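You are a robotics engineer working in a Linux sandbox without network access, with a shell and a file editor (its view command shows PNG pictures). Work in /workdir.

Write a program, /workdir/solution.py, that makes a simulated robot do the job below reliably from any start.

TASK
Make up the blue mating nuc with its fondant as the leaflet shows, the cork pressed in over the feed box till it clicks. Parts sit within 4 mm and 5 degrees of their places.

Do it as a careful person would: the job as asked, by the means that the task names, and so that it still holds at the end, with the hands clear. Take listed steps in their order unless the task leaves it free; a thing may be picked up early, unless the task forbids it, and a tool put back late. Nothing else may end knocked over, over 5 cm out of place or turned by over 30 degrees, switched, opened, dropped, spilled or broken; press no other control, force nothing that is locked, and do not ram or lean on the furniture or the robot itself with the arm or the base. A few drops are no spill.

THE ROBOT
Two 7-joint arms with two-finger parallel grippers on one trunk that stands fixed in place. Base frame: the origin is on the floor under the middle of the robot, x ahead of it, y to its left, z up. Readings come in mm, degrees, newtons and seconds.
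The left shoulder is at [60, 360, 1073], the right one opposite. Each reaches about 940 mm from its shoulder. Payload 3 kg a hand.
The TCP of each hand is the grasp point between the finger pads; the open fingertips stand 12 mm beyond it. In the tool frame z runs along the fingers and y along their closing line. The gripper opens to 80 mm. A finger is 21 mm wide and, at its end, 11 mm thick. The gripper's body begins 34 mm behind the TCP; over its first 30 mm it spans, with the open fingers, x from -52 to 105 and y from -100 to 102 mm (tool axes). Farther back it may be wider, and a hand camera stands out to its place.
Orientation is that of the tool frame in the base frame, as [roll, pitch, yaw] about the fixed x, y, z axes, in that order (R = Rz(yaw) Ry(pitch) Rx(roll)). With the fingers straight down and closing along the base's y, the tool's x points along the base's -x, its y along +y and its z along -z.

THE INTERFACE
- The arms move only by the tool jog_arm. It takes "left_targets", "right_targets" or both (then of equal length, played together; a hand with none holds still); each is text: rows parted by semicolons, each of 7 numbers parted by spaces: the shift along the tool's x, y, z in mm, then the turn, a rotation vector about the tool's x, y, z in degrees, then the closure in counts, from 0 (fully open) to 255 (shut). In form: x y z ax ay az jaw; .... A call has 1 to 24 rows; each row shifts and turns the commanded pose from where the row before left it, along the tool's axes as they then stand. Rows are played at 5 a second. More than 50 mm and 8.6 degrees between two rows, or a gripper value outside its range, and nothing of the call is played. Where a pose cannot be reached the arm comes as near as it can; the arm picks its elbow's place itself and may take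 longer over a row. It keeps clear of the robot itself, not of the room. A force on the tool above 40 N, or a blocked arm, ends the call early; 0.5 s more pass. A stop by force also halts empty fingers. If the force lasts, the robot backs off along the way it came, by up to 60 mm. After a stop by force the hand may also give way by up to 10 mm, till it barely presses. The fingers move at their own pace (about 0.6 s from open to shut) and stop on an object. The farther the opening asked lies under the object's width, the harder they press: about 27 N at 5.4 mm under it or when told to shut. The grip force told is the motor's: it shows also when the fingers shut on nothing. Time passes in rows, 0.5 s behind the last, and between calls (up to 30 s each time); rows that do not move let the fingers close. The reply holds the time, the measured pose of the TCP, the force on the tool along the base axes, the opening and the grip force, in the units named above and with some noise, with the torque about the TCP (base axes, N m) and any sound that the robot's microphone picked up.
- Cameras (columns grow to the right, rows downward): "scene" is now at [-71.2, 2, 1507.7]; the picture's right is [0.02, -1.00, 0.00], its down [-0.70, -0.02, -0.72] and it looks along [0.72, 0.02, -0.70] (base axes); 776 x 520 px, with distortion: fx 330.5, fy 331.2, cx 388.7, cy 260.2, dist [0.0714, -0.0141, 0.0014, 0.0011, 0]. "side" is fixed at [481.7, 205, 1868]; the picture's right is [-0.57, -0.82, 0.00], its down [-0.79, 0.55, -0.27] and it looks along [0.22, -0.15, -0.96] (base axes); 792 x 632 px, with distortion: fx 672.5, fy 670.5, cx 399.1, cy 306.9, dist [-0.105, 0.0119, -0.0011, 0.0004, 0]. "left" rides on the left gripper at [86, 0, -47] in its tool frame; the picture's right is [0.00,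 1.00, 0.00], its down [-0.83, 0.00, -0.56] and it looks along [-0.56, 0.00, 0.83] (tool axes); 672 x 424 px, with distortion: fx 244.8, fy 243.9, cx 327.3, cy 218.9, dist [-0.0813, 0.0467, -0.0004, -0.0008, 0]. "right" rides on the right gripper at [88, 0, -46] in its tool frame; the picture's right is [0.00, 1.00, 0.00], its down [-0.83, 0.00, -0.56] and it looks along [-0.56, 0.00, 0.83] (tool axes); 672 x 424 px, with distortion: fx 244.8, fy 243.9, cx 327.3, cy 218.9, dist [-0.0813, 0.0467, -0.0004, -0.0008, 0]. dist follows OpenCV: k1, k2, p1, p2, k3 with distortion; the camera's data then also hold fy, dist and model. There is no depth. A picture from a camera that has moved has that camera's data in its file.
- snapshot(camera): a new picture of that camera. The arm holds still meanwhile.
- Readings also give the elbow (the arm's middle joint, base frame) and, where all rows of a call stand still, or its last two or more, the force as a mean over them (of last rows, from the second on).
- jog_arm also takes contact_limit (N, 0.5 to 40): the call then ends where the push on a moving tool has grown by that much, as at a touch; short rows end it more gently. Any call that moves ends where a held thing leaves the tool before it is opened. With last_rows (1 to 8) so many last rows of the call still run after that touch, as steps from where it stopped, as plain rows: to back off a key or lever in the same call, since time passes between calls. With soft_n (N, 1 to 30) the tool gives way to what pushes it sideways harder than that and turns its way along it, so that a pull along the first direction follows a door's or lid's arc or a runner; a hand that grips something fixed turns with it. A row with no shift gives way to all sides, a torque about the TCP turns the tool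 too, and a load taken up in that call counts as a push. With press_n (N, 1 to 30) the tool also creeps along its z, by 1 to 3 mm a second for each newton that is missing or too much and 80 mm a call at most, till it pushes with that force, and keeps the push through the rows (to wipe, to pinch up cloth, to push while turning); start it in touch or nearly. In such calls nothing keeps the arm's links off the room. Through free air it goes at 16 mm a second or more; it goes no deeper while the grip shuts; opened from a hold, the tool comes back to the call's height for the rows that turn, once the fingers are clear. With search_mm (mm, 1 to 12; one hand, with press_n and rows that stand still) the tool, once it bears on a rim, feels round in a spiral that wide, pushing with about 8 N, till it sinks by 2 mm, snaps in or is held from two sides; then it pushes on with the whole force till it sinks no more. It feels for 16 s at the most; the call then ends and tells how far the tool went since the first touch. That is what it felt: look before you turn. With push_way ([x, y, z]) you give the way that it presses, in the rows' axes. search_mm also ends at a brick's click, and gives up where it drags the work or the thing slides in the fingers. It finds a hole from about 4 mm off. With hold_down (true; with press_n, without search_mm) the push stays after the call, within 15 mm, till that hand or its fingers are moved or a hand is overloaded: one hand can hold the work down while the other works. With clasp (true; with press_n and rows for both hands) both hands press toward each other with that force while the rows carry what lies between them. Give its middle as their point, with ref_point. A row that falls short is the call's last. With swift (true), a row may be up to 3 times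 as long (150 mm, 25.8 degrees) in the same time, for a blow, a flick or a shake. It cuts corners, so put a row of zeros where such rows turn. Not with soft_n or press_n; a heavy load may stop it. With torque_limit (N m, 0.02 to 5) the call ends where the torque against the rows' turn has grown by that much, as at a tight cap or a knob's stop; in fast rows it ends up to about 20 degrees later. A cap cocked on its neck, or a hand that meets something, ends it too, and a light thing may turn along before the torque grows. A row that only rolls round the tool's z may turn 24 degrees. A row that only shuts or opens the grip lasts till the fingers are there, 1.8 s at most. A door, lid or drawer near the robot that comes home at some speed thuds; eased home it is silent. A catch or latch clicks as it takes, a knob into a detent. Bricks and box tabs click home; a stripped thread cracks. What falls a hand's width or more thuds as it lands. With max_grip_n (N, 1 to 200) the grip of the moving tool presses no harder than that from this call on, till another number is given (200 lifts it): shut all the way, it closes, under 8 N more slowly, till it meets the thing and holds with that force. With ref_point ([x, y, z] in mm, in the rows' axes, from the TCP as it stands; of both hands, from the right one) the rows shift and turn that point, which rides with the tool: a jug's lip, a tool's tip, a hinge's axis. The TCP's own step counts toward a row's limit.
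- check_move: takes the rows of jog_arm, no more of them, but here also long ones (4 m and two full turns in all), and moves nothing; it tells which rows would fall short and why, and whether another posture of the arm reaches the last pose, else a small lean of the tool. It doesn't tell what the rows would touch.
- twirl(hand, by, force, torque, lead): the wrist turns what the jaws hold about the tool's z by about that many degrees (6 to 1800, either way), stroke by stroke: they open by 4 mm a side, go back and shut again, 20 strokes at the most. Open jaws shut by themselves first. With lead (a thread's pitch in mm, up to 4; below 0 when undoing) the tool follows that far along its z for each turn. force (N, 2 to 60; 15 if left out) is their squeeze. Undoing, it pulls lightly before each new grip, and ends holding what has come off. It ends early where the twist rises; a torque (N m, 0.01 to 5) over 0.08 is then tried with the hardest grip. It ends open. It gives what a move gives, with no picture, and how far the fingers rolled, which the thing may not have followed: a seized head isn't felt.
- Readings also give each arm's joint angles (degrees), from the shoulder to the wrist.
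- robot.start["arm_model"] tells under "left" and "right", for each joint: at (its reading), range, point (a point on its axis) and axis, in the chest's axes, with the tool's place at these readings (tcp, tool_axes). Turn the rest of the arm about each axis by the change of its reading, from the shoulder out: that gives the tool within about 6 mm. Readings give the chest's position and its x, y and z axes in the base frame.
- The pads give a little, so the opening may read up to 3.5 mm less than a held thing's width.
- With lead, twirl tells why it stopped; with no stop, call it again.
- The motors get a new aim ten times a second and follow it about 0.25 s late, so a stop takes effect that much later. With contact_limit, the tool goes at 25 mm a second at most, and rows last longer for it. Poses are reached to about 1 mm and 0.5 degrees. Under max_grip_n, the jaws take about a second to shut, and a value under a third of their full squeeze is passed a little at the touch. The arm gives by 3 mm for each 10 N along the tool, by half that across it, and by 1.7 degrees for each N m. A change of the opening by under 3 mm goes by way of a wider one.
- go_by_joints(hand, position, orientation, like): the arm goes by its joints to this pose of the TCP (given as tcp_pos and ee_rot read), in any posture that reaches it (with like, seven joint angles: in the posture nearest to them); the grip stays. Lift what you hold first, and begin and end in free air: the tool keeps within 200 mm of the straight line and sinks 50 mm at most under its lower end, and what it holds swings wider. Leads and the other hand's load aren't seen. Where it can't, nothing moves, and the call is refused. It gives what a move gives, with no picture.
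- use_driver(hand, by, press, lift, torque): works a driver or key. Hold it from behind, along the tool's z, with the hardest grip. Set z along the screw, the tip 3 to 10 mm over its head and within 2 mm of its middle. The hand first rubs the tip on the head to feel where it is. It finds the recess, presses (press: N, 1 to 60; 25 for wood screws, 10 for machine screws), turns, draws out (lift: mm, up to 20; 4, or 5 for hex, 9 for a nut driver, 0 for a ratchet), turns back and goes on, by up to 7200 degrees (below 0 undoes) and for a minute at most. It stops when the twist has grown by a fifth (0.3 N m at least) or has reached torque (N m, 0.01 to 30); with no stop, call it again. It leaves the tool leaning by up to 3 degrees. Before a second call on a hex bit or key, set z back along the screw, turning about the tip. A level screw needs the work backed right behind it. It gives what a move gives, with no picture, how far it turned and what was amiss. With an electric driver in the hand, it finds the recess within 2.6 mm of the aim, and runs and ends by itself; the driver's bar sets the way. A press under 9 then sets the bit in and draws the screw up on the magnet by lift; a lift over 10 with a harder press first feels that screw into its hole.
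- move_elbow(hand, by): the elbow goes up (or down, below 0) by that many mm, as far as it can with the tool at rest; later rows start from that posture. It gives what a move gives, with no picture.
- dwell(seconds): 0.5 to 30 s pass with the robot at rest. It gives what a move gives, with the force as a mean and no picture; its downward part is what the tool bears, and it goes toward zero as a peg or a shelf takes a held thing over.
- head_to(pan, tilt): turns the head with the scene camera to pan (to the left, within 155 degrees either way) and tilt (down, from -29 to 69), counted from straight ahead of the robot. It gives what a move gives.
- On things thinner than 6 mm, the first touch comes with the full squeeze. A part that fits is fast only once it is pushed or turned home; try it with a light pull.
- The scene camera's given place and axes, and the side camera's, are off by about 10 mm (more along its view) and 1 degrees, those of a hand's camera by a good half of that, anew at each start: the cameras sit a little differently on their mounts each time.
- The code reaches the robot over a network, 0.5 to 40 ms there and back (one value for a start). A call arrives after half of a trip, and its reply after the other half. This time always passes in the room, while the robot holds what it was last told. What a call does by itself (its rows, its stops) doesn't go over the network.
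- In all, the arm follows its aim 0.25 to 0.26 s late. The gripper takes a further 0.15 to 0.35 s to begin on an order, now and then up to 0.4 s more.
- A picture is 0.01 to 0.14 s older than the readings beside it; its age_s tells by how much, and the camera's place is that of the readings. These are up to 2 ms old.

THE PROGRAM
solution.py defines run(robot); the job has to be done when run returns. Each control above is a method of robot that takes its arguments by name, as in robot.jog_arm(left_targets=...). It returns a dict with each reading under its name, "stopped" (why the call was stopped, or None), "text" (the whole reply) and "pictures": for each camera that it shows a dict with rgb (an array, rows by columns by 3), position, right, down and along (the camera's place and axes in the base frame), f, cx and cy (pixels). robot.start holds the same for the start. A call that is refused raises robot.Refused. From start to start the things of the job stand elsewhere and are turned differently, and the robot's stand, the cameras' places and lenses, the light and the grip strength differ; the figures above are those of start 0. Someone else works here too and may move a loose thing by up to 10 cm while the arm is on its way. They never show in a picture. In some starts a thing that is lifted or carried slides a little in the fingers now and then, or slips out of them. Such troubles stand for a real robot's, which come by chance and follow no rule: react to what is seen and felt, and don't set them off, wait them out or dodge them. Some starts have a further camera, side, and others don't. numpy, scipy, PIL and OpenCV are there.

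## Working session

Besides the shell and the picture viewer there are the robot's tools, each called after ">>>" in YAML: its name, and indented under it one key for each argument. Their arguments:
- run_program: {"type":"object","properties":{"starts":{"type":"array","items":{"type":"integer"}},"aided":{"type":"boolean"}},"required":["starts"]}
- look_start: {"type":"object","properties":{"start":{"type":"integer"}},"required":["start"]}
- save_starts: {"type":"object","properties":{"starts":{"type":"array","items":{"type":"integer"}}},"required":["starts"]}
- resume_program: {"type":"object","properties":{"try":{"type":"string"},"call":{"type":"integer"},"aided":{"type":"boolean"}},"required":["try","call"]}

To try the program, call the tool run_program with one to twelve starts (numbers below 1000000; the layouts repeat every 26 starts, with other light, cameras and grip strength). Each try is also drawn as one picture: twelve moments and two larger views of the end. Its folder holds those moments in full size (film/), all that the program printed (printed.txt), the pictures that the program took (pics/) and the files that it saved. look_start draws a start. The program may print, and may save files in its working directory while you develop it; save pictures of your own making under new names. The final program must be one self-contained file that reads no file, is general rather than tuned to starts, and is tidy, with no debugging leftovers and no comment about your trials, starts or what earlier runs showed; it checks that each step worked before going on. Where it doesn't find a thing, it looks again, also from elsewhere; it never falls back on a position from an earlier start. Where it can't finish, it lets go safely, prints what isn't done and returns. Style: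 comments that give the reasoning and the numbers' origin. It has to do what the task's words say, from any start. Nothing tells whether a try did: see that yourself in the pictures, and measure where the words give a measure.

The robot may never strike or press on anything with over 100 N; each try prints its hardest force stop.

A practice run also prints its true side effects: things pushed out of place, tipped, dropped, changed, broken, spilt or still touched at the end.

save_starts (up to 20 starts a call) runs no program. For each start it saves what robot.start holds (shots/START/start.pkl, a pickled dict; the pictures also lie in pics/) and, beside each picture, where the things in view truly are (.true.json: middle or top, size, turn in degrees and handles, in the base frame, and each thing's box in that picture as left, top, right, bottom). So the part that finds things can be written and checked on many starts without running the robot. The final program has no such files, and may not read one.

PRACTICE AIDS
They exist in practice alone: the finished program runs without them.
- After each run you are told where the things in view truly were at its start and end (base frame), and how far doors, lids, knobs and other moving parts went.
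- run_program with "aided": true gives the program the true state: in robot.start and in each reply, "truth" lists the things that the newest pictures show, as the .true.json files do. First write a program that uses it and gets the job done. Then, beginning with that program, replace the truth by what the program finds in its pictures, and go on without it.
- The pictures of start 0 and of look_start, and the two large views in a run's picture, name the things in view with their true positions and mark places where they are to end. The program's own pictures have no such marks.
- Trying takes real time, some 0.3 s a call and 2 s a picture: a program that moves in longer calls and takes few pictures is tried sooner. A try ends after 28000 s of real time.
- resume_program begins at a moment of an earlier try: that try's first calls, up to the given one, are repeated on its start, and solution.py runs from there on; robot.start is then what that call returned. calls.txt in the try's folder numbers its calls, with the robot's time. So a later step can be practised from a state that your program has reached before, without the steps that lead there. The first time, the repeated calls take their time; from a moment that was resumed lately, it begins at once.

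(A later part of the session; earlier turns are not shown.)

```bash
cd /workdir; cat dev/p5_find.py dev/p5b_fallen.py
```

```text
# ---------------------------------------------------------------------------
# Finding the things
# ---------------------------------------------------------------------------
SEEN = 0.5  # the credit from which a thing counts as seen: half of its edges, where it shows its own colour


def berth_at(thing, pose, holder_pose):
    """The berth in which the thing stands if it and its holder have these poses, or None."""
    if holder_pose is not None:
        for berth in holder_pose @ np.array(thing.berths):
            if np.all(np.abs(apply(inverse(berth), pose[:3, 3])) < [20, 25, 5]) and abs(berth[:3, 0] @ pose[:3, 0]) > 0.95:
                return berth
    return None


def berth_of(thing, pose):
    return berth_at(thing, pose, thing.holder.pose) if thing.holder else None


def best_fit(kit, thing, views, poses, coarse=None):
    """The best of these rough poses once fitted, and its credit. coarse is a view to fit them to first."""
    riders = [rider for rider in kit.known if rider.rides_on(thing)]
    strangers = kit.around(thing, thing.holder, *riders, *(held for held in kit.things if held.holder is thing))

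    def clashes(pose, slack):
        return any(gap(pose, thing.shape.boxes, *other) < -slack for other in strangers)

    best = None, 0.0
    for pose in poses:
        # Two things cannot be in one place, give or take the error of a rough and of a fitted pose.
        if not clashes(pose, 8):
            others = kit.around(thing, *riders)
            others += [(pose @ inverse(thing.pose) @ rider.pose, rider.shape.boxes) for rider in riders]
            if (berth := berth_of(thing, pose)) is not None:
                pose = fit_in_berth(views, thing, berth, others)
            else:
                pose = fit_resting(views, thing, fit_resting([coarse], thing, pose, others) if coarse else pose, others)
            # The dark holders are hard to see, but each part that stands in one of their berths speaks for them.
            tenants = sum(berth_at(held, held.pose, pose) is not None for held in kit.known if held.holder is thing)
            # A plate or a frame does not stand by itself, so away from its holder it is likely a look-alike.
            homeless = berth is None and thing.holder in kit.known
            worth = credit(views, thing, pose, others) + 0.15 * tenants - 0.25 * homeless
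            if worth > best[1] and not clashes(pose, 3):
                best = pose, worth
    return best


def hints(kit, thing):
    """Where a thing may be, going by its holder or by what it holds."""
    if thing.holder and thing.holder.pose is not None:
        return [thing.holder.pose @ berth for berth in thing.berths]
    for held in kit.known:
        if held.holder is thing and not held.placed:
            # Before its holder is known, a plate may be placed 10 mm off across its slot, and a frame along its bar.
            doubt = np.eye(3)[0 if held.shape.thin else 1]
            return [upright(held.pose) @ shift(*off * doubt) @ inverse(berth) for off in (0, 8, -8) for berth in held.berths]
    return []


def find(kit, thing, views, last):
    """Look for a thing in the views: where it was last, where others suggest, then all over the bench."""
    best = None, 0.0
    for poses in ([] if last is None else [upright(last)], hints(kit, thing)):
        best = max(best, best_fit(kit, thing, views, poses), key=lambda fit: fit[1])
        if best[1] > SEEN + 0.1:
            return best
    alike = [other for other in kit.known if other.colour == thing.colour and other is not thing]
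    rest = shift(z=TABLE + (thing.berths[0][2, 3] if thing.berths else 0))
    for view in views:
        poses = proposals(view, view.without(view.tint(thing.colour), alike), thing, rest, 7)
        best = max(best, best_fit(kit, thing, views, poses, view), key=lambda fit: fit[1])
        if best[1] > 0.85:
            break
    return best


def in_place(kit, thing, views, trust=0.0):
    """Fit a thing afresh where it is believed to be; False if the views do not show it there.

    A shift of less than trust mm is put down to the views, and the thing keeps its pose.
    """
    others = kit.around(thing)
    pose = fit_resting(views, thing, thing.pose, others)
    worth = credit(views, thing, pose, others)
    log("  see", thing.name, six_of(inverse(thing.pose) @ pose)[[0, 1, 5]], round(worth, 2))  # dev
    if worth < SEEN - 0.1:
        return False
    if norm((pose - thing.pose)[:3, 3]) >= trust:
        kit.relocate(thing, pose)
    return True


def shifted(kit, thing, views):
    """Whether the thing fits better somewhere along its own sides, where most of its edges would still line up."""
    others = kit.around(thing, thing.holder)
    for axis in np.argsort(np.abs(thing.pose[2, :3]))[:2]:  # the two that lie level
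        pose = sweep(views, thing.shape, thing.pose, thing.pose, {axis: span(110, 2)}, 1.5, others)
        if norm((pose - thing.pose)[:3, 3]) > 6:
            fits = [fit_resting(views, thing, rough, others) for rough in (thing.pose, pose)]
            here, there = (credit(views, thing, fit, others) for fit in fits)
            log("  shifted?", thing.name, six_of(inverse(thing.pose) @ pose)[:3], round(here, 2), round(there, 2))  # dev
            if there > here + 0.05:
                return True
    return False


def gone(kit, thing, view):
    """Whether the view shows a good part of the thing's place, and bare bench there rather than its colour."""
    core = apply(thing.pose, thing.shape.core)
    core = core[view.sees(core, kit.around(thing))]
    own, bare = (view.values(view.tint(colour), core).sum() for colour in (thing.colour, GREY))
    return len(core) > len(thing.shape.core) / 2 and own < 0.4 * len(core) < bare


def pose_near_seat(kit, thing, seat, play, views):
    """Where a part has come to rest that was let go over its seat, and the credit of that pose.

    If it went down, it lies level within play mm of the seat; caught on a rim it stands clearly higher.
    """
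    others, fits = kit.around(thing), []
    if thing.shape.thin:
        # Seen edge-on, a plate tells nothing.
        views = [view for view in views if abs(apply(inverse(seat), view.pose[:3, 3])[0]) > 50]
    for rise in (0, 5) if thing.shape is CORK else (0, 11, 18, 26):
        level, reach = raised(seat, rise), 9 if rise else play
        swing = np.degrees(2 * play / norm(thing.shape.size[:2])) if thing.presses and not rise else 0
        ranges = {0: span(reach, 1.5), 1: span(reach, 1.5), 5: np.unique(np.linspace(-swing, swing, 9))}
        first = sweep(views, thing.shape, level, level, ranges, 1.2, others)
        sigma = [2, 2, 2.5, 3, 3, 2] if rise else [min(2, play / 2)] * 2 + [0.3, 0.3, 0.3, 2]
        pose = refine(views, thing.shape, first, first @ shift(z=thing.shape.size[2]), sigma, others)
        if not rise and thing.shape.thin:
            fits.append((pose, support(views, thing.shape, pose, others)))  # down in its slot it shows hardly any colour
        elif not rise or (pose - seat)[2, 3] > min(7, rise - 1):
            fits.append((pose, credit(views, thing, pose, others)))
    log("  fits", np.array([100 * fit[1] for fit in fits]).astype(int))  # dev
    # The other fits have more freedom, so they must do clearly better.
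    return max(fits, key=lambda fit: fit[1] + 0.2 * (fit is fits[0]))


def pose_in_hand(kit, thing, tool_pose, grip, views):
    """How a part hangs in the fingers. Between flat pads it can only slide and swivel."""
    shape, others = thing.shape, kit.around(thing)
    guess, pads = tool_pose @ inverse(grip.hold), tool_pose @ shift(z=TIP - 8)
    slid = sweep(views, shape, guess, guess, {2: span(10.5, 1.5) - 7.5}, 1.2, others)
    if shape is CORK:
        # Its round edges tell too little for more than the slide downward.
        pose = refine(views, shape, guess, guess, [0.2, 0.2, 6, 0, 0, 0], others, first=slid)
        log(" held", six_of(inverse(guess) @ pose), round(credit(views, thing, pose, others), 2))  # dev
        return pose
    # The pads lie flat on a plate while they hold 12 mm of it; on less, or on a narrow bar, they can rock.
    depth = shape.size[2] - apply(inverse(slid) @ tool_pose, [0, 0, TIP])[2]
    tilt = 0 if shape.thin and depth > 12 else 2
    wide = sweep(views, shape, guess, pads, {0: span(9, 3), 2: span(12, 3) + 6, 4: span(12, 2)}, 2.5, others)
    fits = []
    for first in (slid, wide):
        first = sweep(views, shape, first, pads, {0: span(2, 1), 2: span(2, 1), 3: span(tilt, 1), 4: span(2, 1)}, 1.2, others)
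        pose = refine(views, shape, guess, pads, [6, 0.7, 6, tilt, 6, 0.3 + tilt / 3], others, first=first)
        fits.append((pose, credit(views, thing, pose, others)))
    # Sliding down is the likelier, so the freer fit must do clearly better.
    pose, worth = max(fits, key=lambda fit: fit[1] + 0.05 * (fit is fits[0]))
    log(" held", six_of(inverse(pads) @ pose @ inverse(guess) @ pads), round(worth, 2))  # dev
    return pose
# ---------------------------------------------------------------------------
# Finding a part that has fallen and may lie any way up
# ---------------------------------------------------------------------------
CELL = 6.0  # of the grid in which the views are laid over each other
SQUARE = poses_of(Rotation.create_group("O"))  # the 24 ways to turn a cube


def confusable(one, two):
    """Whether two colours overlap."""
    a, b = np.reshape(one, (-1, 1, 3, 2)), np.reshape(two, (1, -1, 3, 2))
    return (np.maximum(a[..., 0], b[..., 0]) < np.minimum(a[..., 1], b[..., 1])).all(2).any()


def likelihood(kit, thing, views):
    """A grid round where the thing went astray, and how far the views agree that it fills each point (-1 to 1)."""
    # There is room for a bounce of 330 mm to either side. The leaflet stands beyond 970, out of any hand's reach.
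    axes = np.arange(500, 970, CELL), thing.astray[1] + span(330, CELL), TABLE + np.arange(1.5, 230, CELL)
    grid = np.stack(np.meshgrid(*axes, indexing="ij"), -1)
    points, others = grid.reshape(-1, 3), kit.around(thing)
    alike = [other for other in kit.known if other is not thing and confusable(thing.colour, other.colour)]
    pro, contra = np.zeros((2, len(points)))
    for view in views:
        tint = cv2.morphologyEx(view.tint(thing.colour), cv2.MORPH_CLOSE, np.ones((5, 5)))  # fills the plates' slits
        seen = view.sees(points, others)
        # In front of a known thing of like colour, the colour tells little.
        pro[seen] += view.values(0.8 * view.without(tint, alike) + 0.2 * tint, points[seen])
        contra[seen] += 1 - view.values(tint, points[seen])
    return grid, ((pro - contra - 0.2) / (pro + contra + 1)).reshape(grid.shape[:3])


def flatness(poses):
    """1 for a thing that lies level on one of its sides, fading out by 15 degrees."""
    return np.abs(poses[..., 2, :3]).max(-1) ** 60


def climb(shape, poses, score, steps, dice):
    """Shake each pose by ever smaller steps (mm), keeping what scores better. The best come first."""
    middle, worth = shift(*shape.middle), score(poses)
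    for step in steps:
        turns, shifts = dice.normal(0, step, (2, len(poses), 3))
        tried = poses @ middle @ poses_of(Rotation.from_rotvec(turns * 2.5 / norm(shape.size)), shifts) @ inverse(middle)
        new = score(tried)
        poses, worth = np.where((new > worth)[:, None, None], tried, poses), np.maximum(new, worth)
    return poses[np.argsort(-worth)]


def distinct(shape, poses, apart, count):
    """The first poses that do not fill the same space as an earlier one, to within that distance."""
    chosen, places = [], apply_all(poses, corners([shape.bounds]))
    while len(poses) and len(chosen) < count:
        chosen.append(poses[0])
        far = np.linalg.norm(places[:, :, None] - places[0], axis=3).min(2).max(1) > apart
        poses, places = poses[far], places[far]
    return np.array(chosen)


def rough_poses(kit, thing, views):
    """Draw random poses to the thing's colour and then to its edges, and give the best."""
    shape, dice = thing.shape, np.random.default_rng(len(views))
    grid, values = likelihood(kit, thing, views)
    if not len(likely := grid[values > 0.1]):
        return
    values = np.pad(values, 1, constant_values=-1)
    ways = np.array([way for way in itertools.product((-1, 0, 1), repeat=3) if any(way)])
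    shell = shape.middle + ways * (shape.size / 2 + 10)

    def lookup(places):
        cell = np.clip(((places - grid[0, 0, 0]) / CELL + 1.5).astype(int), 0, np.array(values.shape) - 1)
        return values[cell[..., 0], cell[..., 1], cell[..., 2]]

    def colour(poses):
        """The colour has to fill the thing and end round it; and what has fallen lies low, and mostly flat."""
        inside, outside = apply_all(poses, shape.core[:60]), apply_all(poses, shell)
        rest = flatness(poses) / 10 - (inside[..., 2].mean(1) - TABLE) / 500
        return lookup(inside).mean(1) - np.maximum(lookup(outside), 0).mean(1) + rest

    def edges(blur):
        few = np.linspace(0, len(shape.points) - 1, 70).astype(int)
        grains = [(view, view.grain(blur) + directions(view.tint(thing.colour), blur) / 2) for view in views]
        return lambda poses: colour(poses) / 2 + np.mean([view.agreement(shape, few, poses, grain)
                                                          for view, grain in grains], 0)

    flat = poses_of(Rotation.from_euler("z", dice.uniform(0, 7, (6000, 1)))) @ dice.choice(SQUARE, 6000)
    poses = np.concatenate([flat, poses_of(Rotation.from_quat(dice.normal(size=(6000, 4))))])
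    poses[:, :3, 3] = dice.choice(likely, 12000) - np.einsum("nij,nj->ni", poses[:, :3, :3], dice.choice(shape.core, 12000))
    poses = climb(shape, poses, colour, [12] * 4, dice)[:2000]
    poses = distinct(shape, climb(shape, poses, colour, np.linspace(10, 2, 50), dice), 12, 200)
    poses = distinct(shape, climb(shape, poses, edges(4.0), np.linspace(5, 1, 40), dice), 8, 5)
    # A thing fills about the same space turned over or end for end, so each is tried those ways too.
    flips = SQUARE[np.abs(np.abs(SQUARE[:, :3, :3]) @ shape.size - shape.size).max(1) < 35]
    pivot = shift(*shape.points.mean(0))
    flips, fine = pivot @ flips @ inverse(pivot), edges(1.5)
    for pose in poses:
        yield from climb(shape, pose @ flips, fine, np.linspace(3, 0.5, 60), dice)[:4]


def handle_shows(views, pose, others):
    """Whether there is wood wherever the roof's handle would be in sight (-1 to 1); its white edges tell too little."""
    core, screens = apply(pose, HANDLE.core), [*others, (pose, ROOF.boxes[:-1])]
    shown = np.concatenate([view.values(view.tint(PINE), core)[view.sees(core, screens)] for view in views])
    return (2 * shown.sum() - len(shown)) / (len(shown) + 30)


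def hole_shows(views, pose, others):
    """Whether the cover's hole, or the cork in it, is where it would be (0 to 1); its outline fits four ways round."""
    return max(support(views, shape, pose @ shift(HOLE_X), others) for shape in (HOLE, CORK))


def find_fallen(kit, thing, views):
    """The pose of a thing that is astray, and its credit."""
    shape, others, fits = thing.shape, kit.around(thing), [(0.0, None, 0.0)]
    for pose in rough_poses(kit, thing, views):
        pose = refine(views, shape, pose, pose @ shift(*shape.middle), [4] * 6, others, (4, 3, 2, 1.5, 1.5))
        core = apply(pose, shape.core)
        buried = sum(other.shape.contains(apply(inverse(other.pose), core)) for other in kit.known if other is not thing)
        if np.mean(buried + (core[:, 2] < TABLE - 3)) < 0.15:
            worth = credit(views, thing, pose, others)
            # Where the views leave a doubt, lying level is likelier than not, and right way up than upside down.
            rank = worth + support(views, shape, pose, others) + flatness(pose) / 8 + pose[2, 2] / 50
            # It has to rest on something, neither floating nor sunk in by more than the 1.5 mm that a fit errs.
            rank -= np.clip(abs(room(pose, shape.boxes, [*others, BENCH_TOP])) - 1.5, 0, 5) / 16
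            rank += handle_shows(views, pose, others) / 3 if thing is kit.roof else 0
            rank += hole_shows(views, pose, kit.around(thing, kit.cork)) / 2 if thing is kit.cover else 0
            # Of the turns that leave it the same, the one whose sides stand upright suits the fingers.
            fits.append((rank, min(pose @ thing.twins, key=lambda twin: abs(twin[2, 1])), worth))
    return max(fits, key=lambda fit: fit[0])[1:]
```

```bash
cd /workdir; cat dev/p6_plan.py dev/p2_parts.py
```

```text
# ---------------------------------------------------------------------------
# Choosing a hand and a grip
# ---------------------------------------------------------------------------
BENCH_TOP = (np.eye(4), np.array([box((500, 1200), 1000, (0, TABLE))]))
RELEASE = 7.0  # how far the fingers open to let go


def room(pose, boxes, obstacles):
    """Clearance between a set of boxes and the obstacles."""
    near = [obstacle for obstacle in obstacles if obstacle is BENCH_TOP or norm(obstacle[0][:2, 3] - pose[:2, 3]) < 380]
    return min([gap(pose, boxes, *obstacle) for obstacle in near], default=np.inf)


def headroom(pose, boxes, obstacles, margin=1.5):
    """How far the boxes have to be raised to keep that margin from the obstacles."""
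    rise = 0.0
    while (short := margin - room(raised(pose, rise), boxes, obstacles)) > 0.05:
        rise += max(short, 0.7)
    return max(rise, TABLE + margin - apply(pose, corners(boxes))[:, 2].min())


def carrying_strain(kit, thing, arm, pose, tools):
    """The strain with the thing at that pose and lifted from there to cruising height; tools are poses in its frame."""
    lift = max(0.0, kit.cruise - apply(pose, corners([thing.shape.bounds]))[:, 2].min())
    return np.maximum(arm.strain(pose @ tools), arm.strain(raised(pose @ tools, lift)))


class Plan:
    """Which arm takes a thing by which grip, how far its fingers open for it, and which way round it is put down.

    hold is the thing's pose in the tool frame; origin is the pose to which it is put back if need be.
    """

    def __init__(self, thing, arm, grip, twin, opening, price):
        self.thing, self.arm, self.grip, self.twin, self.opening, self.price = thing, arm, grip, twin, opening, price
        self.hold, self.origin = inverse(grip.hold), None


class Planner:
    """Plans moves of one thing from one pose, by the arms and grips given. obstacles are in the way only at that pose."""

    def __init__(self, arms, kit, thing, start, grips, obstacles=()):
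        self.arms, self.thing, self.start, self.grips = arms, thing, start, grips
        self.others, self.strain = kit.around(thing), functools.partial(carrying_strain, kit, thing)
        self.neighbours = [*self.others, *obstacles]
        self.holds = np.array([grip.hold for grip in grips])
        takes = np.array([grip.take for grip in grips])
        self.prices = np.array([grip.price for grip in grips]) + [self.strain(arm, start, takes) for arm in arms]
        self.rooms = {}
        self.margin = 12 if thing.astray is None else 22  # for the forearm, which reaches down to fallen parts at odd angles

    def access(self, grip):
        """The clearance of the open hand as it takes the thing, and the opening that gives the most."""
        if grip not in self.rooms:
            take, options = self.start @ grip.take, [(0, 0)]
            for margin in (8, 6, 4):
                opening = min(80, grip.width + 2 * margin)
                hand = hand_boxes(opening)
                # To pick up what lies flat, the fingertips have to touch the bench.
                touch = 0 if self.thing.astray is None else 2.5
                if gap(take, hand, *BENCH_TOP) + touch > 0.9 and gap(take, hand, self.start, self.thing.shape.boxes) > 0.9:
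                    options.append((min(room(take, hand, self.neighbours), margin + 1), opening))
                    if options[-1][0] > margin - 1 or options[-1][0] < -4:
                        break
            self.rooms[grip] = max(options)
        return self.rooms[grip]

    def takes(self):
        """All ways to pick the thing up, about the cheapest first."""
        for a, g in ranked(self.prices):
            arm, grip = self.arms[a], self.grips[g]
            clear, opening = self.access(grip)
            if clear > 2.5 and forearm_free(arm, self.start @ grip.take, self.neighbours, self.margin):
                yield Plan(self.thing, arm, grip, np.eye(4), opening, self.prices[a, g] + (9 - clear) / 2)

    def to(self, seat, limit=np.inf):
        """The cheapest plan that takes the thing to that seat, or None if there is none under the limit.

        The price adds up strain on the arm, tight clearance, and the fall left when the fingers cannot follow it down.
        """
        holds = self.thing.twins[:, None] @ self.holds
        prices = self.prices[:, None] + [self.strain(arm, seat, holds) for arm in self.arms]
        puts, best = seat @ holds, None
        for a, t, g in ranked(prices):
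            if prices[a, t, g] >= limit:
                break
            arm, grip = self.arms[a], self.grips[g]
            clear, opening = self.access(grip)
            price = prices[a, t, g] + (9 - clear) / 2
            if clear > 2.5 and price < limit:
                fall = headroom(puts[t, g], hand_boxes(grip.width + RELEASE), self.others)
                ends = (self.start @ grip.take, self.neighbours), (raised(puts[t, g], fall), self.others)
                if price + fall / 4 < limit and all(forearm_free(arm, *end, self.margin) for end in ends):
                    limit = price + fall / 4
                    best = Plan(self.thing, arm, grip, self.thing.twins[t], opening, limit)
        return best


def ranked(prices):
    """The indices of the finite prices, from the lowest up."""
    return zip(*np.unravel_index(np.argsort(prices, axis=None)[:np.isfinite(prices).sum()], prices.shape))


def meetings(kit, giver):
    """Poses in which to hold a thing out to the other hand, the most comfortable first.

    The giver's fingers and the thing's own downward way, along which the taker comes, meet from left and right.
    """
    hold, down = giver.grip.hold, -UP
    apart = hold[:3, 2] - down
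    between = (hold[:3, 3] + giver.thing.shape.middle + UP * giver.thing.shape.size[2] / 2) / 2
    # High enough for the thing, or a level wrist, to clear everything.
    height = kit.cruise + max(150, np.linalg.norm(corners([giver.thing.shape.bounds]) - between, axis=1).max())
    level = np.eye(4)
    level[:3, :3] = Rotation.align_vectors([0, -giver.arm.sign, 0], apart + 1e-6)[0].as_matrix()
    poses = np.array([shift(600, 0, height) @ turn(y=angle) @ level @ shift(*-between) for angle in range(0, 360, 20)])
    # Hands that point down and a little forward leave the wrists the most play.
    prices = giver.arm.strain(poses @ hold) - 3 * poses[:, :3, :3] @ (hold[:3, 2] + down) @ [0.4, 0, -0.9]
    return [poses[k] for k, in ranked(prices)]


def plan_taking_over(kit, giver, pose, seat):
    """How the other hand takes a thing that the giver holds out at that pose, and puts it on the seat."""
    thing = giver.thing
    hand = pose @ giver.grip.hold, hand_boxes(giver.grip.width + RELEASE)
    grips = [grip for grip in thing.grips if gap(pose @ grip.take, hand_boxes(min(80, grip.width + 12)), *hand) > 5]
    return Planner([giver.arm.other], kit, thing, pose, grips, [hand]).to(seat) if grips else None


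def plan_handover(kit, planner, seat):
    """The giver's plan and the pose in which it holds the thing out, if there is one: the best of the first few that work."""
    def options():
        for giver in itertools.islice(planner.takes(), 400):
            for pose in meetings(kit, giver)[:3]:
                if taker := plan_taking_over(kit, giver, pose, seat):
                    yield giver.price + taker.price, giver, pose
                    break

    return min(itertools.islice(options(), 8), key=lambda option: option[0], default=(0,))[1:]


def forearm_free(arm, pose, obstacles, margin=12, elbow=UP):
    """The margin is wide because the arm picks its elbow's place itself."""
    return room(*arm.forearm(pose, elbow), [*obstacles, BENCH_TOP]) > margin


def plan_slide(arms, kit, thing, goal):
    """The arm and the press with which to slide a thing to goal, or None."""
    # In the feed box there is hardly any room; on the bench the hand, pressing and moving briskly, strays by some mm.
    others, margin = kit.around(thing), 1.5 if thing.placed else 12
    ends = [raised(pose, rise) for pose in (thing.pose, goal) for rise in (0, 130)]
    options = [(press.price + max(arm.strain(end @ press.take) for end in ends) + norm((arm.pose - goal)[:3, 3]) / 200,
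                arm, press) for arm in arms for press in thing.presses]
    for price, arm, press in sorted(options, key=lambda option: option[0]):
        if price < np.inf and all(room(pose @ press.take, hand_boxes(press.width), others) > margin
                                  and forearm_free(arm, pose @ press.take, others, margin + 10) for pose in (thing.pose, goal)):
            return arm, press
    return None


def free_places(kit, thing, near, views):
    """Poses on bare bench with 25 mm of room round them, the nearest to that pose first."""
    others, outline = kit.around(thing), [thing.shape.bounds]
    spots = [np.array(spot) for spot in itertools.product(range(600, 860, 50), range(-600, 601, 50))]
    for spot in sorted(spots, key=lambda spot: norm(spot - near[:2, 3])):
        for yaw in range(0, 360, 45):
            pose = shift(*spot, TABLE) @ turn(z=yaw)
            low, high = (extreme(apply(pose, corners(outline)), 0) for extreme in (np.min, np.max))
            floor = np.array(list(itertools.product(*(cells(low[k] - 25, high[k] + 25, 12) for k in (0, 1)), [TABLE])))
            # What the kit's own things hide from the cameras is known to be bare; the rest must look it.
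            bare = np.concatenate([view.values(view.tint(GREY), floor)[view.sees(floor, kit.around())] for view in views])
            if room(pose, np.array(outline), others) > 25 and len(bare) > len(floor) / 4 and bare.mean() > 0.93:
                yield pose
# ---------------------------------------------------------------------------
# The kit. Sizes are measured on the parts; each has its origin under its middle.
# ---------------------------------------------------------------------------
TABLE = 740.0  # height of the bench
FLOOR, RIM = 12.0, 120.0  # heights of the nuc's floor and walls
DOWN = np.diag([-1.0, 1.0, -1.0, 1.0])  # the tool with its fingers down
TIP = 12.0  # the fingertips stand this far beyond the TCP
DEPTH = 20.0  # the fingers take this much of a part: the whole length of their pads

# Places along the nuc, whose x runs from the landing board to the vent.
GATE_X, EXCLUDER_X, FEED_X, VENT_X = -114.0, 32.2, 69.7, 114.0
FRAME_XS = -87.0, -54.0, -21.0, 12.0
HOLE_X = 70.0  # the cork's hole in the inner cover
SLOT_XS = -55.0, 0.0, 55.0  # the slots of the block that holds the three plates
NOTCH_XS = -67.5, -22.5, 22.5, 67.5  # the notches of the stand that holds the frames


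def slot(x, half_width, half_length, floor):
    return box((x - half_width, x + half_width), half_length, (floor, 200))


NUC = Shape([box(123, 71, (0, RIM))],
            [slot(0, 105, 55, FLOOR), slot(GATE_X, 2.2, 29.2, 8), slot(VENT_X, 2.2, 39.2, 50),
             slot(EXCLUDER_X, 2.2, 60, FLOOR), slot(GATE_X, 10, 15, 104), slot(VENT_X, 10, 15, 104),
             *(slot(x, 11.2, 64.3, 109) for x in FRAME_XS)],
            plain=[box((-147, -123), 30, (0, 12))])
BLOCK = Shape([box(85, 45, (0, 26))], [slot(x, 2.2, 46, 6) for x in SLOT_XS])
STAND = Shape([box(90, 66, (0, 112))],
              [slot(0, 91, 54, 20), slot(0, 78, 54, -1), *(slot(x, 11, 67, 108) for x in NOTCH_XS)])
GATE = Shape([box(1.5, 28, (0, 110))], step=2.0)
VENT = Shape([box(1.5, 38, (0, 68))], step=2.0)
EXCLUDER = Shape([box(1.5, 59, (0, 106))], step=3.0)
FEED_BOX = Shape([box(34, 54, (0, 100))], [slot(0, 31.5, 51.5, 4)])
FONDANT = Shape([box(25.2, 20.2, (0.3, 85.2))], step=3.0)  # 52 x 42 x 86; its rounded edges show 0.8 further in
FRAME = Shape([box(10, 63, (84, 94))], plain=[box(6, 52, (0, 84))], step=3.0)
COVER = Shape([box(123, 71, (0, 21))], [slot(0, 113, 61, 5)], rings=[(HOLE_X, 0, 5, 12, 1)])
HOLE = Shape(rings=[(0, 0, 5, 12, 1)], plain=[box(8, 8, (0, 4))])
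HANDLE = Shape([box(46, 10, (36, 58))])
ROOF = Shape([box(131, 79, (0, 36))], [box(125, 73, (-1, 30))], plain=list(HANDLE.boxes))
# The cork's head is 33 across and 15 high, on a plug 21.6 across and 5 high.
CORK = Shape(rings=[(0, 0, 20, 16.5, 1), (0, 0, 5, 16.5, -1), (0, 0, 0, 10.8, -1)],
             plain=[box(7.6, 7.6, (0, 5)),
                    *(box(16.5 * np.cos(a), 16.5 * np.sin(a), (5, 20)) for a in np.radians(range(15, 90, 15)))])

# Colours as ranges of hue, saturation and brightness, all taken against the grey bench.
BLUE = (188, 218), (0.28, 1), (0.25, 9)
RED = (-10, 14), (0.45, 1), (0.3, 9)
YELLOW = (37, 52), (0.52, 1), (0.4, 9)
ORANGE = (13, 32), (0.6, 1), (0.4, 9)
PINE = (28, 42), (0.27, 0.62), (0.7, 9)
TAN = (21, 32), (0.4, 0.66), (0.5, 9)
BROWN = (14, 35), (0.26, 0.72), (0.2, 1.3)
WHITE = (10, 70), (0.035, 0.3), (0.9, 9), (-180, 180), (0, 0.08), (1.7, 9)  # creamy, or neutral where it glares
BLACK = (-180, 180), (0, 0.6), (0, 0.6)
GREY = (-180, 180), (0, 0.12), (0.45, 1.4)
WAX = (33, 48), (0.6, 1), (0.3, 9)
SHADED_WHITE = (-180, 180), (0, 0.12), (1.3, 9)

# Once a part has fallen, the details count that tell which way up it is, and the colours of all its sides.
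IN_DETAIL = {
    GATE: (Shape([box(1.5, 28, (0, 110))], [box(2, (y - 4.5, y + 4.5), (4.5, 13.5)) for y in (-14, 0, 14)], step=2.0), RED),
    FEED_BOX: (Shape(FEED_BOX.boxes, [box(35, (y - 12, y + 12), (84, 92)) for y in (-29.5, 0, 29.5)]), ORANGE),
    FRAME: (Shape([box(10, 63, (84, 94)), box(10, 50, (0, 84))], [box(x, 44, (6, 84)) for x in ((-11, -9), (9, 11))], step=3.0),
            PINE + WAX),
    ROOF: (Shape(ROOF.boxes), WHITE + SHADED_WHITE),
}


class Grip:
    """A way to pinch a part, with a price for its drawbacks.

    take is the tool's pose in the part's frame as the fingers close, hold its pose once the part hangs from them.
    """

    def __init__(self, take, hold, width, price):
        self.take, self.hold, self.width, self.price = take, hold, width, price


def pinches(point, across, width, most_lean, price=0.0, most_roll=0):
    """Grips from above with the fingertips at point, closing along the heading across.

    The hand may lean about its closing line, which keeps the pads flat on the part. For more
    reach it may also roll the other way; then the part swings in line with the pads as it is lifted.
    """
    grips = []
    for half, lean, roll in itertools.product((90, -90), span(most_lean, 5), span(most_roll, 5)):
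        tips = shift(*point) @ turn(z=across + half) @ DOWN
        rest = turn(y=lean) @ shift(z=-TIP)
        grips.append(Grip(tips @ turn(x=roll) @ rest, tips @ rest, width, price + abs(lean) / 10 + roll ** 2 / 12))
    return grips


def plate_grips(shape):
    """Pinches on a plate's top edge; shallow ones, or toward an end, are easier to reach but less sure."""
    end = shape.size[1] / 2 - 13
    return [grip for y in np.linspace(-end, end, 5) for less in (0, 7)
            for grip in pinches((0, y, shape.size[2] - DEPTH + less), 0, 3, 50, abs(y) / 10 + less)]


def any_pinches(shape):
    """Pinches from all sides across any two opposite faces; dear if the pads hold little, or hold it far from its middle."""
    grips = []
    for axis, onto in enumerate((turn(z=90), np.eye(4), turn(x=90))):
        across = np.eye(3)[axis]
        plane = np.array(list(itertools.product(*([0] if k == axis else cells(*shape.bounds[:, k], 1.5) for k in range(3)))))
        for low, high in sorted({tuple(slab[:, axis]) for slab in (shape.bounds, *shape.boxes)}):
            solid = [shape.contains(plane + across * level + 0.01) for level in (low - 0.3, low + 0.3, high - 0.3, high + 0.3)]
            face, width = plane[~solid[0] & solid[1] & solid[2] & ~solid[3]], high - low
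            if width > 76 or len(face) < 20:
                continue
            for angle, half in itertools.product(range(0, 360, 15), (0, 180)):
                frame = shift(*across * (low + high) / 2) @ onto @ turn(y=angle) @ turn(z=half)
                x, _, z = apply(inverse(frame), face).T
                for along, depth in itertools.product(cells(x.min() - 9, x.max() + 9, max(12, np.ptp(x) / 8)), (16, 8, 3)):
                    # A pad is 18 wide; each point of the face stands for 2.25 square mm.
                    under = z[np.abs(x - along) < 9]
                    tip = under.min(initial=999) - 0.75 + depth
                    take, area = frame @ shift(along, 0, tip - TIP), 2.25 * np.sum(under < tip)
                    if area > 48 and gap(take, hand_boxes(width + 2), np.eye(4), shape.boxes) > 0.9:
                        grips.append(Grip(take, take, width, 3 + 300 / area + norm(take[:3, 3] - shape.middle) / 20))
    spins = [turn(z=angle) for angle in (range(0, 90, 15) if shape is CORK else [0])]  # what is round has faces all round
    return [Grip(spin @ grip.take, spin @ grip.hold, grip.width, grip.price) for spin in spins for grip in grips]


def lid_presses(top):
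    """Presses along the sides and at the ends of the cover or the roof, clear of its rim, hole or handle."""
    spots = [((x, y, top), 0) for x in (-55, 0, 55) for y in (-42, 42)] + [((x, 0, top), 90) for x in (-94, 94)]
    return [grip for point, across in spots for grip in pinches(point, across, 50, 40, norm(point[:2]) / 40)]


class Thing:
    """A thing on the bench. Its pose is None while it is not known; base is the thing that it stands in.

    Some are laid out in a holder, at one of its berths. twins are the turns that leave it the same.
    presses are ways to set the spread fingertips on its top, to slide it.
    astray is None unless it may have fallen; then it is the point near which it went.
    """

    def __init__(self, name, shape, colour, grips=(), holder=None, berths=(), twins=2, presses=()):
        self.name, self.shape, self.colour, self.grips, self.presses = name, shape, colour, grips, presses
        self.holder, self.berths = holder, berths
        self.twins = np.array([turn(z=360 * k / twins) for k in range(twins)])
        self.pose = self.base = self.astray = None

    def lose(self, near):
        """Note that it may lie any way up somewhere near that point."""
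        self.pose, self.base, self.astray = None, None, np.array(near)
        self.shape, self.colour = IN_DETAIL.get(self.shape, (self.shape, self.colour))

    def spare_grips(self):
        return any_pinches(self.shape)

    @property
    def placed(self):
        return self.base not in (None, self.holder)

    def rides_on(self, other):
        return self.base is not None and (self.base is other or self.base.rides_on(other))

    def nearest_twin(self, pose, like):
        return max(pose @ self.twins, key=lambda twin: np.trace(twin[:3, :3].T @ like[:3, :3]))


class Kit:
    def __init__(self):
        self.nuc = Thing("nuc", NUC, BLUE, twins=1)
        self.block = Thing("slotted block", BLOCK, BROWN)
        self.stand = Thing("frame stand", STAND, BROWN)
        slots, notches = [shift(x, 0, 6) for x in SLOT_XS], [shift(x, 0, 24) for x in NOTCH_XS]
        self.gate = Thing("entrance gate", GATE, RED, plate_grips(GATE), self.block, slots)
        self.vent = Thing("vent screen", VENT, BLACK, plate_grips(VENT), self.block, slots)
        self.excluder = Thing("queen excluder", EXCLUDER, YELLOW, plate_grips(EXCLUDER), self.block, slots)
        level = FEED_BOX.size[2] - DEPTH
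        walls = [((x, 0, level), 0) for x in (-32.7, 32.7)] + [((0, y, level), 90) for y in (-52.7, 52.7)]
        self.feed_box = Thing("feed box", FEED_BOX, ORANGE, pinches((0, 0, level), 0, 68, 30)
                              + [grip for point, across in walls for grip in pinches(point, across, 2.5, 30, 3)])
        # In the feed box there is room for the fingers only beside a block's narrow way, and only above its top.
        grips = pinches((0, 0, 71), 90, 42, 35) + pinches((0, 0, 71), 0, 52, 35, 20)
        presses = pinches((0, 0, 86), 90, 12, 0) + pinches((0, 0, 86), 0, 12, 0)
        self.fondant = [Thing("fondant block", FONDANT, WHITE, grips, presses=presses) for _ in range(2)]
        grips = [grip for y in (0, -36, 36) for grip in pinches((0, y, 80), 0, 20, 20, abs(y) / 4)]
        self.frames = [Thing("comb frame", FRAME, PINE, grips, self.stand, notches) for _ in range(4)]
        rims = [((x, y, 7), 90, abs(x) / 30) for x in span(80, 40) for y in (-66, 66)]
        rims += [((x, 0, 7), 0, 4) for x in (-118, 118)]
        grips = [grip for point, across, price in rims for grip in pinches(point, across, 10, 25, price, 5)]
        self.cover = Thing("inner cover", COVER, PINE, grips, twins=1, presses=lid_presses(5))
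        self.cork = Thing("cork", CORK, TAN, twins=12,
                          grips=[grip for across in range(0, 180, 15) for z in (7, 11)
                                 for grip in pinches((0, 0, z), across, 33, 40, z - 7)])
        grips = [grip for z in (38, 41, 44) for x in span(25, 25)
                 for grip in pinches((x, 0, z), 90, 20, 25, (z - 38) / 2 + abs(x) / 8, 10)]
        self.roof = Thing("roof", ROOF, WHITE, grips, presses=lid_presses(36))
        self.lids = self.cover, self.roof
        # The most conspicuous come first: what is found helps to rule out look-alikes.
        self.things = [self.nuc, self.roof, self.cover, *self.frames, self.stand, self.feed_box,
                       self.excluder, self.gate, self.block, self.vent, *self.fondant, self.cork]

    @property
    def known(self):
        return [thing for thing in self.things if thing.pose is not None]

    def around(self, *but):
        """The (pose, boxes) of all known things but the given ones."""
        return [(thing.pose, thing.shape.boxes) for thing in self.known if thing not in but]

    def relocate(self, thing, pose):
        """Give a thing a new pose; what stands in it goes along."""
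        if thing.pose is not None:
            pose = thing.nearest_twin(pose, thing.pose)
            for rider in self.known:
                if rider.rides_on(thing):
                    rider.pose = pose @ inverse(thing.pose) @ rider.pose
        thing.pose = pose

    @property
    def cruise(self):
        """A height that clears everything, even with a load that has slid in the fingers."""
        tops = [apply(thing.pose, corners([thing.shape.bounds]))[:, 2].max() for thing in self.known]
        return max([TABLE + RIM, *tops]) + 35
```

```bash
cd /workdir; cat dev/p4_robot.py; grep -n "relay" -B12 -A40 runs/046_start235/log.txt | cut -c1-200 | head -120; ls runs/046_start235 | head -80
```

```text
# ---------------------------------------------------------------------------
# The arms
# ---------------------------------------------------------------------------
# The hand camera in the tool frame, from the robot's data sheet.
CAMERA = shift(87, 0, -47) @ turn(y=-34.25) @ turn(z=90)


class Trouble(Exception):
    """A step did not go as planned."""


class Lost(Exception):
    """A part is gone for good or has had all its tries, so that another is of no use."""


def tool(point, yaw, lean=0.0):
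    """Tool pose with the fingers down, then tipped toward the camera's side. At yaw 0 the camera is nearest the robot."""
    return shift(*point) @ turn(z=yaw) @ DOWN @ turn(y=lean)


def camera_at(eye, yaw, lean):
    """Tool pose that puts the camera at eye. It looks straight down at a lean of 34 degrees."""
    pose = tool([0, 0, 0], yaw, lean)
    return shift(*(eye - apply(pose, CAMERA[:3, 3]))) @ pose


@functools.cache
def hand_boxes(width):
    """Fingers, body and camera of a hand in its tool frame (data sheet; the fingers thicken upward)."""
    half = width / 2
    finger = [box(10.5, (half, half + thick), heights)
              for thick, heights in ((12, (4, TIP)), (16, (-6, 4)), (21, (-20, -6)), (27, (-34, -20)))]
    body = [box(25, 102, (-46, -34)), box((-43, 38), 72, (-46, -38)), box(33, 102, (-46, -38)),
            box((-53, 49), 72, (-100, -45)), box(41, 102, (-100, -45)),
            box((72, 105), 18, (-70, -44)), box((0, 95), 15, (-110, -60)), box(55, 55, (-210, -100))]
    return np.array(finger + [np.sort(b * [1, -1, 1], 0) for b in finger] + body)


HAND = corners(hand_boxes(80))
# The forearm is 116 thick and rounded at the wrist, where its bracket stands out to 132 (from the head camera's pictures).
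FOREARM = np.array([box((-back, length), (-58, side), half) for back, half in ((58, 22), (44, 44), (22, 58))
                    for length, side in ((393, 58), (200, 132))])


class Rig:
    """The robot with its latest readings."""

    def __init__(self, robot):
        self.robot, self.last = robot, robot.start
        self.left, self.right = Arm(self, "left", 1), Arm(self, "right", -1)
        self.left.other, self.right.other = self.right, self.left
        self.arms = self.left, self.right
        self.latched = False  # whether the cork has been heard to click home

    def nearest(self, pose):
        return min(self.arms, key=lambda arm: norm((arm.pose - pose)[:3, 3]))

    def jog(self, **arguments):
        """Play rows; False if they were stopped."""
        self.last = self.robot.jog_arm(**arguments)
        sounds = str(self.last.get("heard"))
        self.latched = (self.latched or "click" in sounds or "snap" in sounds) and "pop" not in sounds
        heard(self.last, arguments)  # dev
        return not self.last["stopped"]


class Arm:
    def __init__(self, rig, side, sign):
        self.rig, self.side, self.sign = rig, side, sign
        self.shoulder = np.array([60.0, 360.0 * sign, 1073.0])
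        self.camera = Camera()
        self.aim = self.pose  # rows count from the commanded pose, so it is tracked here
        self.opening = 80.0  # as commanded; 0 squeezes

    def reading(self, name):
        return self.rig.last[f"{self.side}_{name}"]

    @property
    def pose(self):
        pose = shift(*self.reading("tcp_pos"))
        pose[:3, :3] = Rotation.from_euler("xyz", self.reading("ee_rot"), degrees=True).as_matrix()
        return pose

    @property
    def width(self):
        return self.reading("gripper_width")

    @property
    def holding(self):
        """Shut on nothing the fingers read 0, on the thinnest part 1.4."""
        return self.opening == 0 and self.width > 0.7

    def wrist(self, poses):
        """The yaw at which the wrist is in the middle of its 328 degrees, and how far the poses are turned from it."""
        away = poses[..., :3, 3] - self.shoulder
        bearing = np.arctan2(away[..., 1], away[..., 0])
        # Tipping the hand sideways takes 1.1 times that angle out of the wrist's turn (fitted to the joint readings).
        sideways = np.arcsin(poses[..., 1, 2] * np.cos(bearing) - poses[..., 0, 2] * np.sin(bearing))
        centre = np.degrees(bearing - 1.1 * sideways) - 45 * self.sign
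        yaw = np.degrees(np.arctan2(-poses[..., 1, 0] - poses[..., 0, 1], poses[..., 1, 1] - poses[..., 0, 0]))
        return centre, wrap(yaw - centre)

    def wrist_point(self, poses, inward=None):
        """The last joint's axis is met 207 behind the TCP, and the wrist lies 88 inward of that point (arm_model)."""
        flange = poses[..., :3, 3] - 207 * poses[..., :3, 2]
        return flange + 88 * square_to(poses[..., :3, 2], self.shoulder - flange if inward is None else inward)

    def forearm_way(self, wrists, elbow=UP):
        """The way up the forearm from the wrist, with the elbow bent out in that direction.

        The upper arm is 327 long and the forearm 393, whose axis passes 12 degrees outside the elbow (arm_model).
        """
        back = self.shoulder - wrists
        reach = np.linalg.norm(back, axis=-1, keepdims=True)
        bend = np.arccos(np.minimum(1, (393 ** 2 + reach ** 2 - 327 ** 2) / (2 * 393 * reach))) + np.radians(12)
        return unit(back) * np.cos(bend) + square_to(unit(back), elbow) * np.sin(bend)

    def forearm(self, pose, elbow=UP):
        """The forearm as (pose, boxes): x runs up it and y along the wrist's axle, which it holds from the robot's middle."""
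        ahead, wrist = pose[:3, 2], self.wrist_point(pose)
        for _ in range(3):
            way = self.forearm_way(wrist, elbow)
            axle = unit(np.cross(ahead, way))
            if axle @ unit(np.cross(way, elbow)) < -0.6:
                axle = -axle  # the wrist bends backward rather than roll right round
            wrist = self.wrist_point(pose, np.cross(axle, ahead))
        frame, inward = shift(*wrist), -self.sign * axle  # the arms are mirror images
        frame[:3, :3] = np.c_[way, inward, np.cross(way, inward)]
        return frame, FOREARM

    def overbent(self, poses):
        """Whether the hand points farther above the forearm's line than the wrist's 33 degrees allow with the elbow up."""
        way = self.forearm_way(self.wrist_point(poses))
        above, beside = ((poses[..., :3, 2] * axis).sum(-1) for axis in (square_to(way, UP), unit(np.cross(way, UP))))
        return above > np.maximum(0.3, np.abs(beside) / 1.2)

    def strain(self, poses):
        """0 for a pose within easy reach, a few points near the arm's limits, infinite beyond them.

        The straight arm spans 719 from shoulder to wrist. Only high over the bench is there room to hold the hand level.
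        """
        stretch = np.linalg.norm(self.wrist_point(poses) - self.shoulder, axis=-1)
        roll = np.abs(self.wrist(poses)[1])
        level = poses[..., 2, 2] > np.where(poses[..., 2, 3] > TABLE + 280, 0.3, -0.45)
        beyond = (stretch > 712) | (roll > 155) | level | self.overbent(poses)
        return np.where(beyond, np.inf, np.maximum(0, stretch - 680) / 6 + np.maximum(0, roll - 120) / 12)

    def drawn_in(self, pose, reach):
        """The pose, moved level toward the shoulder till it is within reach of it."""
        away = (pose[:3, 3] - self.shoulder) * [1, 1, 0]
        return shift(*-away * max(0.0, 1 - reach / norm(away))) @ pose

    def eased(self, pose):
        """The pose, drawn in till the arm reaches it with ease."""
        return min((self.drawn_in(pose, reach) for reach in range(900, 500, -15)), key=lambda near: max(2, self.strain(near)))

    @property
    def elbow(self):
        """The direction from the shoulder to the elbow."""
        return unit(self.reading("elbow") - self.shoulder)

    def raise_elbow(self):
        self.rig.last = self.rig.robot.move_elbow(hand=self.side, by=400)
        self.aim = self.pose
        log("  elbow", np.round(self.reading("joint angles")))  # dev

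    def tidy_elbow(self):
        """Raise an elbow that hangs sideways while the upper arm leans back: reaching out so would turn the shoulder over."""
        for _ in range(2):
            lean, twist = self.reading("joint angles")[1:3]
            if lean < 0 and abs(twist) > 30:
                self.raise_elbow()

    @property
    def twisted(self):
        """Whether the shoulder has turned over, so that its joints are near their ends."""
        return abs(self.reading("joint angles")[2]) > 100

    def untwist(self):
        """Go by the joints to the plainest posture, with the hand straight ahead of the shoulder."""
        self.rig.last = self.rig.robot.go_by_joints(hand=self.side, position=[540, 360 * self.sign, 1100],
                                                    orientation=[180, 0, 180], like=[0, -10, 0, 125, 0, 65, 0])
        self.aim = self.pose
        log("  untwist", self.rig.last["time"], np.round(self.reading("joint angles")))  # dev

    def coordinates(self, pose):
        """Position, tilt from straight down, and yaw counted the way round that the wrist can turn."""
        yaw = sum(self.wrist(pose))
        # The tilt turns along with the yaw, which keeps a held thing upright all the way.
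        return np.r_[pose[:3, 3], six_of(turn(z=-yaw) @ pose @ DOWN)[3:5], yaw]

    def path(self, goals, step):
        """Poses from the present aim through the goals, within the limits of a row (50 mm, 8.6 degrees)."""
        poses = [self.aim]
        for goal in goals:
            a, b = self.coordinates(poses[-1]), self.coordinates(goal)
            count = int(np.ceil(max(norm((b - a)[:3]) / step, norm((b - a)[3:]) / 8) - 1e-6))
            poses += [shift(*v[:3]) @ turn(z=v[5]) @ turn(*v[3:5]) @ DOWN for v in np.linspace(a, b, count + 1)[1:]]
        return poses

    def go(self, *goals, step=45.0, rest=1, **options):
        """Move through the goals and stand still for rest rows. False if the move was stopped."""
        poses = self.path(goals, step)
        poses += poses[-1:] * rest
        jaw = round(255 * (1 - self.opening / 80))
        rows = [" ".join(f"{v:.3f}" for v in six_of(inverse(a) @ b)) + f" {jaw}" for a, b in zip(poses, poses[1:])]
        through = all(self.rig.jog(**{f"{self.side}_targets": ";".join(rows[first:first + 24])}, **options)
                      for first in range(0, len(rows), 24))
        if not through:  # dev
            log("  STOP", self.side, self.rig.last["stopped"].split(";")[0][11:70], self.pose[:3, 3], "goal", poses[-1][:3, 3], self.reading("ft_force"))  # dev
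        # A stop, a push by force or a row out of reach leaves the commanded pose about where the tool is.
        as_told = through and "press_n" not in options and "out of reach" not in self.rig.last["text"]
        self.aim = poses[-1] if as_told else self.pose
        return through

    def shift_to(self, goal, point=(0, 0, 0), **options):
        """Move by what the readings say is left till a point of the tool is where goal puts it.

        The arm wanders up to 3 mm from its aim, but slowly, so over a short way this is exact to its 1 mm steps.
        """
        aim = shift(*(apply(self.aim, point) + apply(goal, point) - apply(self.pose, point)))
        aim[:3, :3] = goal[:3, :3]
        return self.go(aim @ shift(*-np.array(point, float)), **options)

    def settle(self, goal, point=(0, 0, 0), slack=(0.7, 0.7, 0.7), axes=np.eye(3)):
        """Correct till that point is within slack along the axes, or as near as a few tries get."""
        for _ in range(6):
            miss = (apply(goal, point) - apply(self.pose, point)) @ axes
            if np.all(np.abs(miss) <= slack):
                break
            if not self.shift_to(goal, point, rest=2):
                raise Trouble("the arm was stopped")
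        if _ > 2:  # dev
            log("  settle", _, miss, six_of(self.pose @ inverse(goal))[3:])  # dev
        if norm(miss) > 4:
            raise Trouble("the arm does not get there")

    def set_opening(self, opening):
        self.opening = opening
        self.go(rest=2)

    def snapshot(self):
        picture = self.rig.robot.snapshot(camera=self.side)["pictures"][self.side]
        # Of its own hand the camera sees only the fingers and the front of the body.
        screens = [(self.pose, hand_boxes(self.width)[:9]), (self.other.pose, hand_boxes(self.other.width))]
        view = View(picture, self.camera, screens)
        # The TCP's reading places the camera more truly than the picture's own data do.
        view.told[:3, 3] = self.pose[:3, 3] + view.told[:3, :3] @ CAMERA[:3, :3].T @ CAMERA[:3, 3]
        return view
145-  fits [66 50 34 34]
146- placed [ 1.1  2.6  0.  -0.   0.1  0.2] 0.67
147-   [v26]
148- slide right [-1.  -2.6 -0.2] [652.4 -64.6 854.   -0.    0.1  81.3]
149-  at left 307.1 [ 620.  660. 1060.    0.    0.  -90.] [   1.   18.  -33.   99.   11.   66. -125.]
150-  at right 308.4 [652. -65. 884.  -0.   0.  81.] [ 28.  32.  -2. 101.   1.  47. -55.]
151-  STOP right row 11 (right hand): the force on the tool changed by as mu [652.5 -64.6 854.1] goal [651.7 -64.6 848.4] [0.2, 0.2, -0.8]
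152-  at left 321.2 [685. 123. 993.  -0. -30. -99.] [  21.   25.   -8.   99.   39.   60. -106.]
153-  fits [68 50 48 33]
154- placed [ 1.4  0.5  0.1 -0.   0.1  0. ] 0.68
155-   [v27]
156-STEP fondant block t 321.2
157: relay [ 750. -150.  740.    0.    0.    0.]
158- plan right [ 709.  -169.3  821.4   -0.   -30.   179. ] open 50 price 17.3
159-  at right 325.7 [ 709. -169.  976.   -0.  -30.  179.] [   6.   56.   17.   45.   -4.  108. -160.]
160-   [v28]
161-  see fondant block [ 1.1 -2.4 -0.3] 0.72
162-   [v29]
163-  see fondant block [ 0.7  0.4 -0.3] 0.6
164- grip 41.9 42 26.8 [0.2, -0.3, -0.5]
165-  at right 342.2 [ 744. -150.  846.    0.  -30.   -0.] [ 40.  42. -22. 108.  19.   6.   9.]
166-  at left 349.4 [ 654.  280. 1112.   -0.   34. -180.] [  22.   -6.  -15.  131.  -16.   21. -160.]
167-  at right 355.9 [ 654. -280. 1112.    0.   34.  180.] [  12.   -5.   -4.  131.  -13.   21. -161.]
168-  found nuc [641.8   7.4 -99. ] 0.65
169-  found roof [860.8 364.4 104.4] 0.77
170-  found inner cover [ 889.5 -184.3  -84.5] 0.65
171-  found comb frame [647.6 270.   97. ] 0.98
172-  found comb frame [641.9 314.7  97.1] 0.99
173-  found comb frame [631.  403.9  97. ] 0.81
174-  found comb frame [636.3 359.5  97. ] 0.73
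175-  found frame stand [639.1 337.5  97.1] 1.26
176-  found slotted block [831.8  62.7  92.5] 0.76
177-  found fondant block [ 659.9  707.9 -177.2] 0.52
178-  found cork [ 607.5 -232.9   10. ] 0.78
179-   [v30]
180- plan left [659.9 707.9 823.    0.    0.    2.8] open 58 price 8.6
181-  at left 364.9 [660. 708. 978.   0.   0.   3.] [ -4.  34. -32.  89.  20.  63. -39.]
182-   [v31]
183-  see fondant block [-2.8  1.1  1.9] 0.41
184-  shifted? fondant block [36.  0.  0.] 0.39 0.2
185-   [v32]
186-  see fondant block [5.  0.8 0.2] 0.21
187-  found fondant block [578.9 704.8   4.7] 0.33
188-TROUBLE fondant block the fondant block is not where it was t 367.0
189-  at left 374.1 [ 654.  280. 1112.   -0.   34. -180.] [  24.   -5.  -16.  131.  -16.   21. -160.]
190-  at right 375.0 [ 654. -280. 1112.    0.   34.  180.] [  12.   -5.   -4.  131.  -13.   21. -161.]
191-  found nuc [641.7   7.9 -99.2] 0.64
192-  found roof [860.6 364.6 104.3] 0.84
193-  found inner cover [ 889.5 -184.1  -84.5] 0.65
194-  found comb frame [647.4 270.3  97.1] 1.0
195-  found comb frame [641.7 314.9  97. ] 0.98
196-  found comb frame [631.  404.   97.1] 0.88
197-  found comb frame [636.2 359.7  97. ] 0.75
calls.txt
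film
film.png
log.txt
pics
printed.txt
solution.py
v001_stock.pkl
v002_take.pkl
v003_take.pkl
v004_hold.pkl
v005_done.pkl
v006_take.pkl
v007_take.pkl
v008_hold.pkl
v009_done.pkl
v010_take.pkl
v011_take.pkl
v012_hold.pkl
v013_done.pkl
v014_take.pkl
v015_take.pkl
v016_hold.pkl
v017_done.pkl
v018_take.pkl
v019_take.pkl
v020_hold.pkl
v021_done.pkl
v022_take.pkl
v023_take.pkl
v024_hold.pkl
v025_done.pkl
v026_done.pkl
v027_done.pkl
v028_take.pkl
v029_take.pkl
v030_stock.pkl
v031_take.pkl
v032_take.pkl
v033_stock.pkl
v034_take.pkl
v035_take.pkl
v036_stock.pkl
v037_take.pkl
v038_stock.pkl
v039_fallen.pkl
v040_take.pkl
v041_take.pkl
v042_stock.pkl
v043_fallen.pkl
v044_take.pkl
v045_stock.pkl
v046_fallen.pkl
v047_take.pkl
v048_take.pkl
v049_stock.pkl
v050_fallen.pkl
v051_take.pkl
v052_take.pkl
v053_stock.pkl
v054_fallen.pkl
v055_take.pkl
v056_take.pkl
v057_stock.pkl
v058_fallen.pkl
v059_take.pkl
v060_take.pkl
```

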